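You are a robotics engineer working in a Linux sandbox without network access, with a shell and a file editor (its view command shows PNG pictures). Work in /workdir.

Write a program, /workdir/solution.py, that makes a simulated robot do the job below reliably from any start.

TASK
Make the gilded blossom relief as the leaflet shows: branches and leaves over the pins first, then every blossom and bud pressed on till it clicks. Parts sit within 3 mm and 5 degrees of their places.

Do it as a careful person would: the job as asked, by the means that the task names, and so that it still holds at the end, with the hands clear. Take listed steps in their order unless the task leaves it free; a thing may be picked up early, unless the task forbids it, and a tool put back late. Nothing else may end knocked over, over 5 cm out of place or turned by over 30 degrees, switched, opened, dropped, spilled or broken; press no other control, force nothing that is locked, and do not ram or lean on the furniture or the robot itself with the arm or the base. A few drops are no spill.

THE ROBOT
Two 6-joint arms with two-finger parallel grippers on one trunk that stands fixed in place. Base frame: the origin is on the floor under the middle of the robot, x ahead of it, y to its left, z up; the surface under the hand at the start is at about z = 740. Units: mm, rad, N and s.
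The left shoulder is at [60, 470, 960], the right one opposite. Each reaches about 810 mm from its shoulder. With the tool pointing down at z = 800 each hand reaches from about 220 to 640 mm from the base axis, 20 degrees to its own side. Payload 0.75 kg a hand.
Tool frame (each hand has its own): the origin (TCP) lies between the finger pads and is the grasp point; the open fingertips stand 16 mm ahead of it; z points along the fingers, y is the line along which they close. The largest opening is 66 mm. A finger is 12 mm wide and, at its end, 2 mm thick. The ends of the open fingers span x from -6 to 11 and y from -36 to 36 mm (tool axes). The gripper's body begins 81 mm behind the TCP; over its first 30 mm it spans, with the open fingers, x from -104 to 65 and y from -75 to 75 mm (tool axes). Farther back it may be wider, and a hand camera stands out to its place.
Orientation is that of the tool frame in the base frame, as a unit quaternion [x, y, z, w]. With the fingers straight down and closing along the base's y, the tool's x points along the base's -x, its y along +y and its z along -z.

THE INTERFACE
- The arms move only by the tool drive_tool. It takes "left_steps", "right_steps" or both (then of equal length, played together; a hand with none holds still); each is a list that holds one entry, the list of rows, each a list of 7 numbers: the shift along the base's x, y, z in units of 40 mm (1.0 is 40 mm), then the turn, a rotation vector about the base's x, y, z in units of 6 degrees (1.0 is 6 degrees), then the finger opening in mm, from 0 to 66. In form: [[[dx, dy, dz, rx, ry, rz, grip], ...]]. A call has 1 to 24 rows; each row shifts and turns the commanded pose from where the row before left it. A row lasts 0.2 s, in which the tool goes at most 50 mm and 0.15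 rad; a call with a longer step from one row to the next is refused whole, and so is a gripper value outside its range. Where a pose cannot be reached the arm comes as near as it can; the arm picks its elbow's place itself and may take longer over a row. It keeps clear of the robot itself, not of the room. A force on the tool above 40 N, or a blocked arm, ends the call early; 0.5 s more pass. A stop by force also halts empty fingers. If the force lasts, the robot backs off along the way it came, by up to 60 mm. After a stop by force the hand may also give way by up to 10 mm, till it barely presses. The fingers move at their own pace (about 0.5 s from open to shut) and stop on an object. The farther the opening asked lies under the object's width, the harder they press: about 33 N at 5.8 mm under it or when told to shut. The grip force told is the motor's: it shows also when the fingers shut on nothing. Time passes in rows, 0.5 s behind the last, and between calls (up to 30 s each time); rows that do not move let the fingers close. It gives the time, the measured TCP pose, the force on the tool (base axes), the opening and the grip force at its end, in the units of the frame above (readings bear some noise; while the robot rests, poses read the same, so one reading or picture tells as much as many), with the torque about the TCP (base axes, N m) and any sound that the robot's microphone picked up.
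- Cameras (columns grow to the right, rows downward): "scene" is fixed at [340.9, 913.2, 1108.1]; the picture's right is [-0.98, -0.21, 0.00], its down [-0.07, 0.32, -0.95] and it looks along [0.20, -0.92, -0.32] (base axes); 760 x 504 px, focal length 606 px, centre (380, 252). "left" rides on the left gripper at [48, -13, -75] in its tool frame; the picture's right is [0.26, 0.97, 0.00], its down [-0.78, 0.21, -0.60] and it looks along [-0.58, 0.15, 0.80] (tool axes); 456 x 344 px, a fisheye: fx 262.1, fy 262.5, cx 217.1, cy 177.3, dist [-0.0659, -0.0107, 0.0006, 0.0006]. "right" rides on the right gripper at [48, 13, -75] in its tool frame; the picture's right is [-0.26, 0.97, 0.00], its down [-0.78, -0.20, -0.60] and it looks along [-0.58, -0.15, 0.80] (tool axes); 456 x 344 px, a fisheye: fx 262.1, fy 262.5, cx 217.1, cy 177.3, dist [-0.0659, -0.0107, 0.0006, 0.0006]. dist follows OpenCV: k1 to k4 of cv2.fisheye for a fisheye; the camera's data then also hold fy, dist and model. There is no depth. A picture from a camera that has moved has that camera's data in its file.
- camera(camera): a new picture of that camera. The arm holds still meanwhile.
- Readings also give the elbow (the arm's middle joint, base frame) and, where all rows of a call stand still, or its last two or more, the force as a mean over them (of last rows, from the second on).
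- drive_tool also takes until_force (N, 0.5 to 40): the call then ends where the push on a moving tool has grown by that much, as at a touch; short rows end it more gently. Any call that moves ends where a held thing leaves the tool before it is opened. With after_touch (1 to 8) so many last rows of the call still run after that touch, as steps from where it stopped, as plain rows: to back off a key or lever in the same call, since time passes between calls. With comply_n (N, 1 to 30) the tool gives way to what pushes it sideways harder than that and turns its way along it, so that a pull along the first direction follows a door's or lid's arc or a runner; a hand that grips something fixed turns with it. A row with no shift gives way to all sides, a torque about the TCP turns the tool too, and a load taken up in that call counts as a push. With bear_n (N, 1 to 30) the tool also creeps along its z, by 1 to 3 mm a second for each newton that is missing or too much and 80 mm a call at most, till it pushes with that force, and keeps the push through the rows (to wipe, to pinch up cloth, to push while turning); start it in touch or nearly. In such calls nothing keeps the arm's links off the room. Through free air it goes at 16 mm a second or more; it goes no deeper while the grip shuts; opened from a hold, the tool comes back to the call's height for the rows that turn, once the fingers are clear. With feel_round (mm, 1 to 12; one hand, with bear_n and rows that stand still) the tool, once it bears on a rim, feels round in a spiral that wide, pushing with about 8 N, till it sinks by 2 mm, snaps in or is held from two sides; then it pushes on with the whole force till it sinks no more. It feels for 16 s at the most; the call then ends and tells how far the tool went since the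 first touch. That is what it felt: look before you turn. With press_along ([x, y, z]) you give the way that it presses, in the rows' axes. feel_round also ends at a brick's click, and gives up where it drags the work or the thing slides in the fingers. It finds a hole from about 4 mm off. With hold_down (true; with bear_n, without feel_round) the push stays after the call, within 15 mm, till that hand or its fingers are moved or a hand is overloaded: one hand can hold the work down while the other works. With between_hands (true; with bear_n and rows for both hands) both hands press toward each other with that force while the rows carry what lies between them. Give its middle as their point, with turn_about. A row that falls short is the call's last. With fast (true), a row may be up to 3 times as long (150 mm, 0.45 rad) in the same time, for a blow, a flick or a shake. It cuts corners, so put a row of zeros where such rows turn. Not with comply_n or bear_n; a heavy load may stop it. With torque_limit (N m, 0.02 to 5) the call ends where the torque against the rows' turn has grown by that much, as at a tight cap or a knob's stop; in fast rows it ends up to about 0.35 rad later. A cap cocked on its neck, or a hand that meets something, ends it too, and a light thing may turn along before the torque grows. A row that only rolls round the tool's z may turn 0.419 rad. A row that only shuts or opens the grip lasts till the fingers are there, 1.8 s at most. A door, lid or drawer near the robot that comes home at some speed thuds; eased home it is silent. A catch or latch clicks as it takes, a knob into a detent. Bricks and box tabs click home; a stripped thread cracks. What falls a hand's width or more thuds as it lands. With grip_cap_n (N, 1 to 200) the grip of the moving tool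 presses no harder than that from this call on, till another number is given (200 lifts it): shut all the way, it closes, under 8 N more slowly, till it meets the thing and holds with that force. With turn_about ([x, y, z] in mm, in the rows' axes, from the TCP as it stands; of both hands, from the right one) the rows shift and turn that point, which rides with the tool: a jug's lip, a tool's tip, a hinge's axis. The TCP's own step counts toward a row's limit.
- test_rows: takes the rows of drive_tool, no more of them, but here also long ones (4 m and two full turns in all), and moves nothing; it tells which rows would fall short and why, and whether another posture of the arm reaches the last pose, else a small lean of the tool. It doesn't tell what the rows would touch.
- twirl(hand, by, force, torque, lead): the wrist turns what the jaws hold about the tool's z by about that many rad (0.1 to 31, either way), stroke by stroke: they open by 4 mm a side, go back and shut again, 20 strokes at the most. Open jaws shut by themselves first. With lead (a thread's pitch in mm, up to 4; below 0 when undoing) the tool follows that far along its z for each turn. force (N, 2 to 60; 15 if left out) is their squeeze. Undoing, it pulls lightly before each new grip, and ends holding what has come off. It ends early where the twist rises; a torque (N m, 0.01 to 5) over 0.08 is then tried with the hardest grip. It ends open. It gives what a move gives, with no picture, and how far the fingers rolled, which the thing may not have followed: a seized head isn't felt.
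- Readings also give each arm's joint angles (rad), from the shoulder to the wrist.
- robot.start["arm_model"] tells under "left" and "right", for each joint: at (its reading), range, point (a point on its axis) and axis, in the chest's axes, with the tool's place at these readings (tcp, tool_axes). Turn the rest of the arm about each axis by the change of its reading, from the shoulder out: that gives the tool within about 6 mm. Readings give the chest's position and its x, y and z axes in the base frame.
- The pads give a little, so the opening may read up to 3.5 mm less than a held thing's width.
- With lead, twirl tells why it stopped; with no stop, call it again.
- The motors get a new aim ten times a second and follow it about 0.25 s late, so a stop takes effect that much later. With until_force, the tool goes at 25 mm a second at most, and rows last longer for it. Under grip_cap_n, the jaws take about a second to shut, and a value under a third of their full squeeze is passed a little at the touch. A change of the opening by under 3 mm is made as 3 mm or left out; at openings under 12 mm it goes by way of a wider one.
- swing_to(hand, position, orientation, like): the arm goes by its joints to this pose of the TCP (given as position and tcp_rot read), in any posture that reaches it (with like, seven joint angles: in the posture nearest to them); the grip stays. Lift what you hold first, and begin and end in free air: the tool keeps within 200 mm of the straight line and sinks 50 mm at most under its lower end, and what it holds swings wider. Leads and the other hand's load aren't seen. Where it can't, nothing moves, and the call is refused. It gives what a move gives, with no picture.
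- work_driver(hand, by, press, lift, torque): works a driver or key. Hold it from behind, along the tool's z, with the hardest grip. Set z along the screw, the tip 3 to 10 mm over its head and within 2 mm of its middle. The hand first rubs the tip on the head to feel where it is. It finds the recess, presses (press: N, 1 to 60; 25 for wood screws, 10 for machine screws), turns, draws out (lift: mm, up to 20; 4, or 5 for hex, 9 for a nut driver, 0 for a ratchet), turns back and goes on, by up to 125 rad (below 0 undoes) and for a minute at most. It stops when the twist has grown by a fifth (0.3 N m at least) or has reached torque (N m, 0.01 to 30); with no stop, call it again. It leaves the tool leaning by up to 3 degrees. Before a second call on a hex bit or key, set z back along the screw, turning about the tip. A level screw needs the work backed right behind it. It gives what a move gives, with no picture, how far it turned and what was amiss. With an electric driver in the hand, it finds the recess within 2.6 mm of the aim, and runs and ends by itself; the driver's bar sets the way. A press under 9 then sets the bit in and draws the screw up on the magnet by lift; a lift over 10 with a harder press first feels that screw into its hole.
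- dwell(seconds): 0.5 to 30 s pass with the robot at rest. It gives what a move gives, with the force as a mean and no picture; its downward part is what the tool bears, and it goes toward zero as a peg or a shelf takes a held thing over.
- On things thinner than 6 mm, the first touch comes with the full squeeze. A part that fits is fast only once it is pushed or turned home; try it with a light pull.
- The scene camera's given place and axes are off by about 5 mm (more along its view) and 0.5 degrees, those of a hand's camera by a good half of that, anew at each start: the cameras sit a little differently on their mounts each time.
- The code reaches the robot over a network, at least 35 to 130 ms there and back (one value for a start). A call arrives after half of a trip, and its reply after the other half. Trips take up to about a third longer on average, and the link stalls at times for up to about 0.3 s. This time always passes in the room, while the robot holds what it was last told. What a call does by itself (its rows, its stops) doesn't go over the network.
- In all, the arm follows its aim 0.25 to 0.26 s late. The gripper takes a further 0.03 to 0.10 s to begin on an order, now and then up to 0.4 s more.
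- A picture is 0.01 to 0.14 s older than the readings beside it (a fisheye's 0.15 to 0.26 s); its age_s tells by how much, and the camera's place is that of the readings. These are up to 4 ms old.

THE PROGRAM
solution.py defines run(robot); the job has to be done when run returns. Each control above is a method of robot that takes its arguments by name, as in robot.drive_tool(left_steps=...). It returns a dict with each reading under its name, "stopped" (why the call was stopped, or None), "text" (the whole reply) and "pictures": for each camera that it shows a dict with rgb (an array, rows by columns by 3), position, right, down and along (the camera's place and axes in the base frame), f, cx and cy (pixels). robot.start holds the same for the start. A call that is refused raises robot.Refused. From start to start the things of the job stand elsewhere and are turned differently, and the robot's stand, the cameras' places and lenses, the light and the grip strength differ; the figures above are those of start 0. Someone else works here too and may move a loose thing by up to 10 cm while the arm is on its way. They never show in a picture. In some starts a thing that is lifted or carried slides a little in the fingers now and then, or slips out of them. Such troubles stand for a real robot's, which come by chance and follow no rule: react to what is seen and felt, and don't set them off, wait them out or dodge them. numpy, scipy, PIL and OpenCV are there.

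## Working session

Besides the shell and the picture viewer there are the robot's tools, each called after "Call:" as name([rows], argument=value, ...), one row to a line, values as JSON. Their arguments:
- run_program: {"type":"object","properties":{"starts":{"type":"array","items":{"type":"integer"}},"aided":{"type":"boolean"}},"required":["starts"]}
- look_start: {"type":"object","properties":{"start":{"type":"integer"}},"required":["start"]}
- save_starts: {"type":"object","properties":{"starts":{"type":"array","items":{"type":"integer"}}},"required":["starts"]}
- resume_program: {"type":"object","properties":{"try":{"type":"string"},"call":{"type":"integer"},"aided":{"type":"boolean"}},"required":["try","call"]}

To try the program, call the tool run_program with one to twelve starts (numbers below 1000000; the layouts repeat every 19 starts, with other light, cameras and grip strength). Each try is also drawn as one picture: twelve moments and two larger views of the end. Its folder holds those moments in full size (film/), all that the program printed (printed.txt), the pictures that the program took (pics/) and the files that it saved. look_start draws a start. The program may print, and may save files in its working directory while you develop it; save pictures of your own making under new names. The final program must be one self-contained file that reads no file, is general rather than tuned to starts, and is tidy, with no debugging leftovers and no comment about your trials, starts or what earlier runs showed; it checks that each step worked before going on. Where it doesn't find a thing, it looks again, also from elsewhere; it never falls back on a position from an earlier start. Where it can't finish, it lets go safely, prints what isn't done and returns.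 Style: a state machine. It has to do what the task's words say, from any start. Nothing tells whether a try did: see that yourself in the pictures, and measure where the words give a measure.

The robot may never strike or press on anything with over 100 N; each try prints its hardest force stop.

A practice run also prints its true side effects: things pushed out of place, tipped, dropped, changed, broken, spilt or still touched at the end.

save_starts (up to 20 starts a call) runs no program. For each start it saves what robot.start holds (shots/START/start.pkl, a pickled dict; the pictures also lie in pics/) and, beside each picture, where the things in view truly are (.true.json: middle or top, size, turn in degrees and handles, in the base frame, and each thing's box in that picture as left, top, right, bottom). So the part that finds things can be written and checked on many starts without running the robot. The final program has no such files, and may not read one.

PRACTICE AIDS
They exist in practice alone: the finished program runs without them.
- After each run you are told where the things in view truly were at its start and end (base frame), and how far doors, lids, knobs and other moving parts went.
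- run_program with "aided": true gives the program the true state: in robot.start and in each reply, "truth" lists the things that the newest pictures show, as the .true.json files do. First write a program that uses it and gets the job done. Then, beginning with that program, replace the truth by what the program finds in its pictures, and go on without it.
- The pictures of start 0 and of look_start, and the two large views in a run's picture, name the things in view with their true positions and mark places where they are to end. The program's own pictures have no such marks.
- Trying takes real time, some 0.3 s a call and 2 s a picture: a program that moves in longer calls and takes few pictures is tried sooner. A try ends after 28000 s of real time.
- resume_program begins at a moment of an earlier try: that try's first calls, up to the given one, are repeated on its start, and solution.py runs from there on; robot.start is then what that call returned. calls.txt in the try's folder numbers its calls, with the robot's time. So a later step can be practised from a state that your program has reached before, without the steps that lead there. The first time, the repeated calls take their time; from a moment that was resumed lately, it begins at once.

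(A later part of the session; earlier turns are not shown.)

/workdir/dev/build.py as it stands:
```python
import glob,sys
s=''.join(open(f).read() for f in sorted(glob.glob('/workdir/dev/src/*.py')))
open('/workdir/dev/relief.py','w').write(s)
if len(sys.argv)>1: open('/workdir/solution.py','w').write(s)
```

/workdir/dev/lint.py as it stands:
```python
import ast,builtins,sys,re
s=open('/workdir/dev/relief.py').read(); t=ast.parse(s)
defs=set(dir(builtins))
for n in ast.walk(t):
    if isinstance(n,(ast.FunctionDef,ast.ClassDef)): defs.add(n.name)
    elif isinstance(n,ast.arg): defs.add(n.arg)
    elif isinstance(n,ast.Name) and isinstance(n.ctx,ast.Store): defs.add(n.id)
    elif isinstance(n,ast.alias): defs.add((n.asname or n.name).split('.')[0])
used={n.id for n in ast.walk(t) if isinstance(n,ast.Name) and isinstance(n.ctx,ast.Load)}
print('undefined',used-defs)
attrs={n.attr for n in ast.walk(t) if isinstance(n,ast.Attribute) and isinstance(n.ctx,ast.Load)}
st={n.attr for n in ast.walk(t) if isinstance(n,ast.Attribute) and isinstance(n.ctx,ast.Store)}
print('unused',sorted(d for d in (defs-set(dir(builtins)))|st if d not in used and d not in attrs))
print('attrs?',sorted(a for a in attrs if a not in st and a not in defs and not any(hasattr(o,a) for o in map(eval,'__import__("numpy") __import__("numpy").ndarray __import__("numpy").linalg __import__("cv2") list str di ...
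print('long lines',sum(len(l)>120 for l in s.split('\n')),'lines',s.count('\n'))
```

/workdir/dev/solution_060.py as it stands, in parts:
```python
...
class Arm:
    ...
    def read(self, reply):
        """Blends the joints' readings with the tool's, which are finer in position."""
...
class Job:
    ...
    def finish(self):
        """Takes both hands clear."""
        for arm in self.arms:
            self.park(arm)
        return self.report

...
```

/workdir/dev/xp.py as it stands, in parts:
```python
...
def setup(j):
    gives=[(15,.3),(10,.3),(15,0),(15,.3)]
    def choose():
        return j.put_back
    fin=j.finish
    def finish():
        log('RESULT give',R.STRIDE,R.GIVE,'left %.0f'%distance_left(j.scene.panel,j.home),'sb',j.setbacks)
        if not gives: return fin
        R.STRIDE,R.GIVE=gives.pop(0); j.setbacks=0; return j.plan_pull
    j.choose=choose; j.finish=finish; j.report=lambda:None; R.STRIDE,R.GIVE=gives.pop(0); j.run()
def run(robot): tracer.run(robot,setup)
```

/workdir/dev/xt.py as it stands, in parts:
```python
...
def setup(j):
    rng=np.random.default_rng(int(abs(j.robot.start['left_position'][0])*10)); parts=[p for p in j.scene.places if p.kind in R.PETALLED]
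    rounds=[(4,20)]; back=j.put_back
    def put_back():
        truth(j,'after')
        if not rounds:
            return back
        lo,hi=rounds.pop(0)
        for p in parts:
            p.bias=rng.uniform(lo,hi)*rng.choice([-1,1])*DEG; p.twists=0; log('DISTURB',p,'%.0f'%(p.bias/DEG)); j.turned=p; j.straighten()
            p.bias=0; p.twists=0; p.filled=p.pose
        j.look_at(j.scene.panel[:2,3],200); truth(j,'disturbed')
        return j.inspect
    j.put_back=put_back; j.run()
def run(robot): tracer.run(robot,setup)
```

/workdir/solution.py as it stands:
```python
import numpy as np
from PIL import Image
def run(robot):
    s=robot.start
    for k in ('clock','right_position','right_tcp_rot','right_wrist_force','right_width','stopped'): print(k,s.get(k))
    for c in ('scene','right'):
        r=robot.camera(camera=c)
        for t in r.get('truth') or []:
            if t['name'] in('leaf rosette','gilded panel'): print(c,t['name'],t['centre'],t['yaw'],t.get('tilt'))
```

```bash
cd /workdir/dev; python3 build.py; python3 lint.py; python3 - <<'E'
s=open('xt.py').read()
s=s.replace('back=j.put_back','back=j.finish').replace('def put_back():','def finish():').replace('j.put_back=put_back','j.finish=finish')
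open('xt2.py','w').write(s)
E
printf "import sys; sys.path.insert(0,'/workdir/dev')\nfrom xt2 import run\n" > ../solution.py
```

```text
undefined set()
unused ['_', '__str__']
attrs? ['Refused', 'as_matrix', 'as_rotvec', 'default_rng', 'drive_tool', 'from_matrix', 'from_quat', 'uniform']
long lines 0 lines 2287
```

Call:
run_program(starts=[429,418,427,435], aided=true)

```text
start 429: the program ran to its end; ended at 2447 s after 1949 calls; force stops 0; side effects: none; picture: runs/064_start429/film.png
truly, at the start (base frame, mm): gilded panel middle [559.0, 9.0, 758.0], turned -88.0 degrees; thick branch middle [307.0, 187.0, 744.0], turned -99.0 degrees; long branch middle [615.0, 318.0, 744.0], turned -145.0 degrees; forked branch middle [599.0, 494.0, 744.0], turned -103.0 degrees; bent branch middle [434.0, 259.0, 744.0], turned -71.0 degrees; leaf rosette middle [707.0, 215.0, 744.0], turned -93.0 degrees; leaf rosette middle [554.0, 377.0, 744.0], turned -36.0 degrees; leaf rosette middle [702.0, 360.0, 744.0], turned -31.0 degrees; white blossom middle [404.0, -82.0, 747.0], turned -103.0 degrees; white blossom middle [396.0, -199.0, 747.0], turned -35.0 degrees; white blossom middle [663.0, -314.0, 747.0], turned -9.0 degrees; white blossom middle [511.0, -434.0, 747.0], turned 29.0 degrees; white blossom middle [649.0, -190.0, 747.0], turned 19.0 degrees; pink blossom middle [312.0, -182.0, 747.0], turned 54.0 degrees; pink blossom middle [493.0, -350.0, 747.0], turned 107.0 degrees; pink blossom middle [583.0, -190.0, 747.0], turned 113.0 degrees
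truly, at the end (base frame, mm): gilded panel middle [552.0, 6.0, 758.0], turned -92.0 degrees; thick branch middle [494.0, 88.0, 764.0], turned -92.0 degrees; long branch middle [588.0, -59.0, 764.0], turned -92.0 degrees; forked branch middle [580.0, 82.0, 764.0], turned -92.0 degrees; bent branch middle [508.0, -53.0, 764.0], turned -92.0 degrees; leaf rosette middle [549.0, -79.0, 764.0], turned -152.0 degrees; leaf rosette middle [466.0, 48.0, 764.0], turned -92.0 degrees; leaf rosette middle [612.0, 23.0, 764.0], turned -92.0 degrees; white blossom middle [496.0, -17.0, 776.0], turned -92.0 degrees; white blossom middle [599.0, -71.0, 776.0], turned 52.0 degrees; white blossom middle [486.0, 114.0, 776.0], turned 52.0 degrees; white blossom middle [518.0, 52.0, 776.0], turned 124.0 degrees; white blossom middle [610.0, 79.0, 776.0], turned 51.0 degrees; pink blossom middle [559.0, -14.0, 776.0], turned 124.0 degrees; pink blossom middle [499.0, -82.0, 776.0], turned -164.0 degrees; pink blossom middle [592.0, 130.0, 776.0], turned -164.0 degrees
The relief is made.
calls 1949 views 376 clock 2447.3 cpu 220 wall 2392

start 418: the program ran to its end; ended at 2197 s after 1839 calls; force stops 0; side effects: none; picture: runs/064_start418/film.png
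truly, at the start (base frame, mm): gilded panel middle [536.0, -75.0, 758.0], turned -91.0 degrees; thick branch middle [387.0, 198.0, 744.0], turned -126.0 degrees; long branch middle [606.0, 191.0, 744.0], turned -132.0 degrees; forked branch middle [356.0, 370.0, 744.0], turned -98.0 degrees; bent branch middle [528.0, 211.0, 744.0], turned -83.0 degrees; leaf rosette middle [620.0, 125.0, 744.0], turned -111.0 degrees; leaf rosette middle [696.0, 197.0, 744.0], turned -66.0 degrees; leaf rosette middle [710.0, 306.0, 744.0], turned 0.0 degrees; white blossom middle [366.0, -298.0, 747.0], turned -85.0 degrees; white blossom middle [505.0, -373.0, 747.0], turned -57.0 degrees; white blossom middle [579.0, -425.0, 747.0], turned -44.0 degrees; white blossom middle [502.0, -548.0, 747.0], turned -11.0 degrees; white blossom middle [736.0, -284.0, 747.0], turned 12.0 degrees; pink blossom middle [442.0, -322.0, 747.0], turned 53.0 degrees; pink blossom middle [395.0, -411.0, 747.0], turned 94.0 degrees; pink blossom middle [614.0, -294.0, 747.0], turned 122.0 degrees
truly, at the end (base frame, mm): gilded panel middle [525.0, -70.0, 758.0], turned -93.0 degrees; thick branch middle [469.0, 14.0, 764.0], turned -93.0 degrees; long branch middle [560.0, -135.0, 764.0], turned -93.0 degrees; forked branch middle [554.0, 6.0, 764.0], turned -93.0 degrees; bent branch middle [479.0, -128.0, 764.0], turned -93.0 degrees; leaf rosette middle [520.0, -155.0, 764.0], turned -153.0 degrees; leaf rosette middle [440.0, -25.0, 764.0], turned -92.0 degrees; leaf rosette middle [586.0, -53.0, 764.0], turned -32.0 degrees; white blossom middle [468.0, -92.0, 776.0], turned -20.0 degrees; white blossom middle [492.0, -23.0, 776.0], turned 52.0 degrees; white blossom middle [461.0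, 39.0, 776.0], turned 52.0 degrees; white blossom middle [570.0, -148.0, 776.0], turned 123.0 degrees; white blossom middle [584.0, 2.0, 776.0], turned 51.0 degrees; pink blossom middle [469.0, -157.0, 776.0], turned 123.0 degrees; pink blossom middle [531.0, -91.0, 776.0], turned -165.0 degrees; pink blossom middle [524.0, 18.0, 776.0], turned 123.0 degrees
The relief is made.
calls 1839 views 335 clock 2196.5 cpu 210 wall 2202

start 427: the program ran to its end; ended at 2400 s after 1963 calls; force stops 0; side effects: none; picture: runs/064_start427/film.png
truly, at the start (base frame, mm): gilded panel middle [494.0, 41.0, 758.0], turned -95.0 degrees; thick branch middle [314.0, 287.0, 744.0], turned -86.0 degrees; long branch middle [641.0, 328.0, 744.0], turned -108.0 degrees; forked branch middle [444.0, 442.0, 744.0], turned -90.0 degrees; bent branch middle [478.0, 300.0, 744.0], turned -103.0 degrees; leaf rosette middle [677.0, 177.0, 744.0], turned -80.0 degrees; leaf rosette middle [696.0, 241.0, 744.0], turned -37.0 degrees; leaf rosette middle [728.0, 326.0, 744.0], turned -71.0 degrees; white blossom middle [325.0, -106.0, 747.0], turned -75.0 degrees; white blossom middle [425.0, -167.0, 747.0], turned -39.0 degrees; white blossom middle [629.0, -312.0, 747.0], turned -54.0 degrees; white blossom middle [466.0, -403.0, 747.0], turned 7.0 degrees; white blossom middle [655.0, -149.0, 747.0], turned 25.0 degrees; pink blossom middle [459.0, -293.0, 747.0], turned 103.0 degrees; pink blossom middle [551.0, -256.0, 747.0], turned 94.0 degrees; pink blossom middle [575.0, -172.0, 747.0], turned 127.0 degrees
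truly, at the end (base frame, mm): gilded panel middle [493.0, 37.0, 758.0], turned -89.0 degrees; thick branch middle [431.0, 117.0, 764.0], turned -89.0 degrees; long branch middle [532.0, -26.0, 764.0], turned -89.0 degrees; forked branch middle [518.0, 115.0, 764.0], turned -89.0 degrees; bent branch middle [452.0, -24.0, 764.0], turned -89.0 degrees; leaf rosette middle [494.0, -48.0, 764.0], turned 91.0 degrees; leaf rosette middle [406.0, 76.0, 764.0], turned -29.0 degrees; leaf rosette middle [553.0, 58.0, 764.0], turned -87.0 degrees; white blossom middle [457.0, 82.0, 776.0], turned -17.0 degrees; white blossom middle [439.0, 11.0, 776.0], turned -17.0 degrees; white blossom middle [421.0, 141.0, 776.0], turned 55.0 degrees; white blossom middle [544.0, -37.0, 776.0], turned 127.0 degrees; white blossom middle [547.0, 113.0, 776.0], turned 127.0 degrees; pink blossom middle [501.0, 17.0, 776.0], turned -161.0 degrees; pink blossom middle [487.0, 125.0, 776.0], turned 127.0 degrees; pink blossom middle [527.0, 163.0, 776.0], turned -162.0 degrees
The relief is made.
calls 1963 views 340 clock 2399.7 cpu 220 wall 2413

start 435: the program ran to its end; ended at 2300 s after 1942 calls; force stops 0; side effects: none; picture: runs/064_start435/film.png
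truly, at the start (base frame, mm): gilded panel middle [554.0, 19.0, 758.0], turned -85.0 degrees; thick branch middle [341.0, 248.0, 744.0], turned -106.0 degrees; long branch middle [613.0, 306.0, 744.0], turned -105.0 degrees; forked branch middle [391.0, 416.0, 744.0], turned -66.0 degrees; bent branch middle [515.0, 296.0, 744.0], turned -94.0 degrees; leaf rosette middle [695.0, 224.0, 744.0], turned -101.0 degrees; leaf rosette middle [713.0, 287.0, 744.0], turned -76.0 degrees; leaf rosette middle [741.0, 372.0, 744.0], turned -53.0 degrees; white blossom middle [400.0, -158.0, 747.0], turned -91.0 degrees; white blossom middle [503.0, -258.0, 747.0], turned -49.0 degrees; white blossom middle [650.0, -295.0, 747.0], turned -58.0 degrees; white blossom middle [416.0, -332.0, 747.0], turned 12.0 degrees; white blossom middle [672.0, -200.0, 747.0], turned 45.0 degrees; pink blossom middle [333.0, -230.0, 747.0], turned 89.0 degrees; pink blossom middle [508.0, -322.0, 747.0], turned 66.0 degrees; pink blossom middle [598.0, -180.0, 747.0], turned 102.0 degrees
truly, at the end (base frame, mm): gilded panel middle [549.0, 13.0, 758.0], turned -87.0 degrees; thick branch middle [485.0, 91.0, 764.0], turned -87.0 degrees; long branch middle [590.0, -48.0, 764.0], turned -87.0 degrees; forked branch middle [571.0, 92.0, 764.0], turned -87.0 degrees; bent branch middle [509.0, -49.0, 764.0], turned -87.0 degrees; leaf rosette middle [608.0, 36.0, 764.0], turned -146.0 degrees; leaf rosette middle [552.0, -72.0, 764.0], turned -147.0 degrees; white blossom middle [603.0, -60.0, 776.0], turned -16.0 degrees; white blossom middle [512.0, 56.0, 776.0], turned 57.0 degrees; white blossom middle [495.0, -14.0, 776.0], turned 56.0 degrees; white blossom middle [601.0, 90.0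, 776.0], turned 57.0 degrees; pink blossom middle [558.0, -7.0, 776.0], turned 128.0 degrees; pink blossom middle [540.0, 101.0, 776.0], turned 56.0 degrees; pink blossom middle [503.0, -79.0, 776.0], turned -160.0 degrees; pink blossom middle [579.0, 139.0, 776.0], turned -160.0 degrees; pink blossom middle [635.0, -13.0, 776.0], turned -158.0 degrees
The relief is made.
calls 1942 views 332 clock 2300.3 cpu 185 wall 2358
```

```bash
cd /workdir; grep -E "^TRUTH|settle failed|NO WAY" runs/064_*/trace.txt | cut -c6-230; for s in 429 418 427 435; do echo $s; awk '/TRUTH disturbed/{f=1} f' runs/064_start$s/trace.txt | grep turning | awk '{print $2,$5,$6,$7,$8,"t"$10,"r"$12}' | tr '\n' ';'; echo; done; awk '/^PUT_BACK/{f=1} /TRUTH after/{exit} f' runs/064_start427/trace.txt | cut -c1-200
```

```text
064_start418/trace.txt:TRUTH after 0:+0/-0.3 1:-2/-1.1 2:+0/+0.2 4:-2/-0.9 5:-1/-0.7 7:+0/-0.3 8:+0/+0.6 9:-1/-0.6 10:+0/+0.1 11:+0/-0.2 12:+0/-0.0
064_start418/trace.txt:TRUTH disturbed 0:+9/+0.0 1:+11/+0.0 2:-17/+0.0 4:+18/+0.0 5:-4/+0.0 7:+4/+0.0 8:+5/+0.0 9:-7/+0.0 10:-8/+0.0 11:+11/+0.0 12:-18/+0.0
064_start418/trace.txt:TRUTH after 0:+1/+0.5 1:+0/-0.8 2:+1/+0.8 4:+0/+0.7 5:+0/-0.2 7:+0/-0.1 8:+1/+0.9 9:+0/-0.3 10:+1/+0.5 11:+1/+0.6 12:+0/-0.0
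064_start427/trace.txt:TRUTH after 0:+0/-0.5 1:-1/-1.1 2:+0/+0.6 3:-1/-1.1 4:+0/+0.3 5:-1/-0.6 8:+1/+1.2 9:+0/-0.6 10:-1/-0.1 11:-1/-0.7 12:-1/-0.5
064_start427/trace.txt:TRUTH disturbed 0:+20/+0.0 1:-5/+0.0 2:-10/+0.0 3:-16/+0.0 4:+11/+0.0 5:-6/+0.0 8:-17/+0.0 9:+15/+0.0 10:-13/+0.0 11:-4/+0.0 12:+14/+0.0
064_start427/trace.txt:TRUTH after 0:+2/-0.7 1:+0/+0.5 2:+0/-1.2 3:-1/-1.2 4:+0/+0.7 5:+0/-0.3 8:+0/-0.2 9:+0/+0.0 10:+0/+0.1 11:+0/-0.1 12:+0/+0.5
064_start429/trace.txt:TRUTH after 0:+0/+0.3 1:-1/-1.0 2:+0/+0.6 3:-1/-2.5 5:-1/-0.8 7:+0/+0.4 8:+0/+0.0 9:+0/+0.3 10:+1/+0.5 11:+0/+0.0 12:-1/-0.6
064_start429/trace.txt:    turning leaf rosette at (-20, 60) NO WAY
064_start429/trace.txt:TRUTH disturbed 0:+1/+0.0 1:-19/+0.0 2:-14/+0.0 3:+18/+0.0 5:+14/+0.0 7:-13/+0.0 8:+9/+0.0 9:+8/+0.0 10:-18/+0.0 11:-15/+0.0 12:-7/+0.0
064_start429/trace.txt:    turning pink blossom at (30, 85) NO WAY
064_start429/trace.txt:    turning pink blossom at (30, 85) NO WAY
064_start429/trace.txt:    turning pink blossom at (30, 85) NO WAY
064_start429/trace.txt:    turning pink blossom at (30, 85) NO WAY
064_start429/trace.txt:    turning pink blossom at (30, 85) NO WAY
064_start429/trace.txt:TRUTH after 0:+0/+1.4 1:+0/-0.3 2:+0/+0.5 3:+0/-1.0 5:+0/+0.6 7:+0/+0.1 8:+0/-0.3 9:-1/-1.0 10:+0/+0.3 11:+0/+0.1 12:+0/-0.5
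064_start435/trace.txt:TRUTH after 0:+1/+0.3 1:+1/+2.8 2:+1/+1.0 4:+0/+0.3 5:+0/-0.1 7:+0/-0.3 8:+0/+0.0 9:+0/-1.1 10:+0/+0.5 11:+0/+0.2 12:+0/-0.1
064_start435/trace.txt:    turning leaf rosette at (-20, 60) NO WAY
064_start435/trace.txt:    turning pink blossom at (30, 85) NO WAY
064_start435/trace.txt:TRUTH disturbed 0:+1/+0.0 1:-19/+0.0 2:-9/+0.0 4:-19/+0.0 5:+17/+0.0 7:-8/+0.0 8:-4/+0.0 9:-17/+0.0 10:+7/+0.0 11:+16/+0.0 12:-16/+0.0
064_start435/trace.txt:TRUTH after 0:+1/+0.6 1:+0/+1.9 2:+0/-0.1 4:-1/-1.3 5:-1/+0.1 7:-1/-0.2 8:-1/-0.4 9:+0/-0.3 10:+0/+0.7 11:-1/-0.1 12:-1/-0.4
429
leaf (85, 0) -17.5 right t25 r10.0;leaf (-40, -87) -15.6 left t18 r5.6;pink (-125, 36) 17.6 left t25 r5.8;pink (-88, -5) -12.9 left t25 r4.5;pink (20, 8) 13.4 left t38 r8.7;pink (30, 85) NO WAY t r;pink (30, 85) NO WAY t r;pink (30, 85) NO WAY t r;pink (30, 85) NO WAY t r;pink (30, 85) NO WAY t r;pink (30, 85) -19.5 right t44 r5.6;pink (90, -50) -12.6 right t18 r4.8;white (-105, -70) 8.7 left t10 r10.0;white (-75, 55) 8.2 left t32 r5.8;white (-45, -35) -18.0 left t25 r4.6;white (25, -55) -15.6 right t25 r6.7;white (75, 50) -6.9 right t32 r2.9;
418
leaf (-20, 60) 8.4 right t32 r1.2;leaf (85, 0) 10.9 right t10 r7.8;leaf (-40, -87) -17.7 right t18 r10.0;pink (-125, 36) 17.9 left t32 r5.8;pink (-88, -5) 17.4 left t32 r3.7;pink (20, 8) -4.6 right t18 r2.9;pink (30, 85) -12.5 right t32 r10.0;pink (90, -50) 3.7 right t0 r6.2;white (-105, -70) 4.9 left t18 r6.3;white (-75, 55) -7.1 left t38 r5.8;white (-45, -35) -8.8 left t32 r3.7;white (25, -55) 10.6 right t10 r10.0;white (75, 50) -18.6 right t18 r3.5;
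427
leaf (-20, 60) 19.1 left t32 r7.1;leaf (85, 0) -5.1 right t25 r10.0;leaf (-40, -87) -10.8 left t0 r5.1;pink (-125, 36) -16.6 left t10 r5.8;pink (-88, -5) 11.5 left t10 r7.7;pink (20, 8) -6.2 left t32 r10.0;pink (30, 85) 6.4 left t38 r7.5;pink (90, -50) 12.1 right t18 r7.6;white (-105, -70) -16.6 left t0 r8.6;white (-75, 55) 15.3 left t25 r5.8;white (-45, -35) -12.6 left t10 r5.0;white (25, -55) -3.5 left t18 r7.0;white (75, 50) 13.3 right t32 r2.9;
435
leaf (85, 0) -18.1 right t32 r8.5;leaf (-40, -87) -9.4 left t18 r5.8;pink (-125, 36) -14.8 left t25 r5.8;pink (-88, -5) -18.6 left t25 r4.5;pink (20, 8) 16.5 right t38 r2.9;pink (90, -50) -7.7 right t18 r3.3;white (-105, -70) -4.4 left t10 r10.0;white (-75, 55) -17.4 left t32 r5.8;white (-45, -35) 6.4 left t25 r5.4;white (25, -55) 16.0 right t25 r3.0;white (75, 50) -16.1 right t38 r2.9;
PUT_BACK #1258 t1499 sb0
PLAN_PUSH #1258 t1499 sb0
SLIDE #1258 t1499 sb0 right [  44.79 -109.1 ] [74 30 0] from [344.3 -39.6 740.1 -90.0] expect [418.3 -9.4] -90 tilt 0
  v198 panel True 0.84 1594 [344.4 -39.6 740.1 -89.9] [-0.0 -0.1 0.0 0.6 -0.1 -0.4] 
    shut 0.0
    [-6 -7 1]w0 [-9 -9 3]w0 [-10 -8 3]w0 [-12 -9 6]w0 [-10 -8 4]w0 [-10 -9 3]w0 [-5 -6 -2]w0
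  v199 panel True 0.86 1672 [420.6 -21.0 740.1 -87.9] [-0.1 -0.1 0.7 12.4 -1.0 -0.2] 
PLAN_PUSH #1280 t1534 sb0
SLIDE #1280 t1534 sb0 right [  59.72 -109.1 ] [73 32 0] from [420.6 -21.0 740.1 -87.9] expect [490.1 17.3] -85 tilt 0
  v200 panel True 0.86 1651 [420.5 -21.0 740.0 -88.0] [-0.0 -0.0 -0.0 0.4 -0.3 0.3] 
    shut 0.0
    [-9 -12 8]w0 [-11 -11 7]w0 [-16 -13 10]w0 [-14 -10 8]w0 [-16 -11 10]w0 [-16 -13 8]w0 [-9 -4 -1]w0
  v201 panel True 0.92 1753 [494.4 9.2 739.9 -87.5] [-0.0 0.0 -3.5 8.4 1.9 0.7] 
PLAN_PUSH #1300 t1560 sb0
SLIDE #1300 t1560 sb0 right [149.3  -65.46] [-3 33 0] from [494.4 9.2 739.9 -87.5] expect [501.7 37.4] -92 tilt 0
  v202 panel True 0.91 1740 [494.6 9.0 739.9 -87.5] [-0.1 -0.0 0.0 0.6 -0.7 -0.2] 
    shut 0.0
    [-10 -12 6]w0 [-11 -17 8]w0 [-8 -16 8]w0 [1 -7 -1]w0
  v203 panel True 0.92 1747 [499.7 38.0 739.9 -89.5] [0.1 0.1 1.5 -2.7 -1.7 0.6] 
PLAN_PUSH #1317 t1581 sb0
INSPECT #1317 t1581 sb0
  v204 check leaf rosette at (-40, -87) False 0.69 9 [-0.0 0.0 -0.5 0.1 -0.0 -0.3]
  v204 check pink blossom at (90, -50) False 0.00 0 [0.0 -0.0 -1.5 0.0 -0.0 -0.0]
  v204 check white blossom at (25, -55) False 0.00 0 [-0.0 -0.0 -0.6 0.0 0.0 0.0]
  v205 panel True 0.91 1553 [499.1 37.2 739.8 -89.5] [-0.3 -0.2 0.0 1.8 -2.2 -0.6] 
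```

```bash
cd /workdir/dev; python3 build.py x; python3 lint.py; diff solution_060.py ../solution.py; mkdir -p src_065; cp src/*.py src_065/; cp ../solution.py solution_065.py
```

```text
undefined set()
unused ['_', '__str__']
attrs? ['Refused', 'as_matrix', 'as_rotvec', 'default_rng', 'drive_tool', 'from_matrix', 'from_quat', 'uniform']
long lines 0 lines 2287
1611a1612
>         self.pushed = False  # whether the panel has been pushed back
2203c2204
<         """Before the next step, sees that all that has been fitted and could have shifted still sits right."""
---
>         """After each step and at the end, sees that all that has been fitted and could have shifted sits right."""
2222c2223
<         return self.put_back if self.step is None else self.choose
---
>         return self.choose if self.step is not None else self.finish if self.pushed else self.put_back
2260,2265c2261,2266
<         if self.home is None or self.setbacks > 6 or distance_left(self.scene.panel, self.home) < 20:
<             return self.finish
<         self.stroke = self.planner.push(self.home)
<         if self.stroke is None or self.planner.clearing(self.stroke.poses, 0)[0]:
<             return self.finish
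<         return self.slide
---
>         if self.home is not None and self.setbacks <= 6 and distance_left(self.scene.panel, self.home) > 20:
>             self.stroke = self.planner.push(self.home)
>             if self.stroke and not self.planner.clearing(self.stroke.poses, 0)[0]:
>                 return self.slide
>         self.pushed = True
>         return self.finish if self.trouble else self.inspect
```

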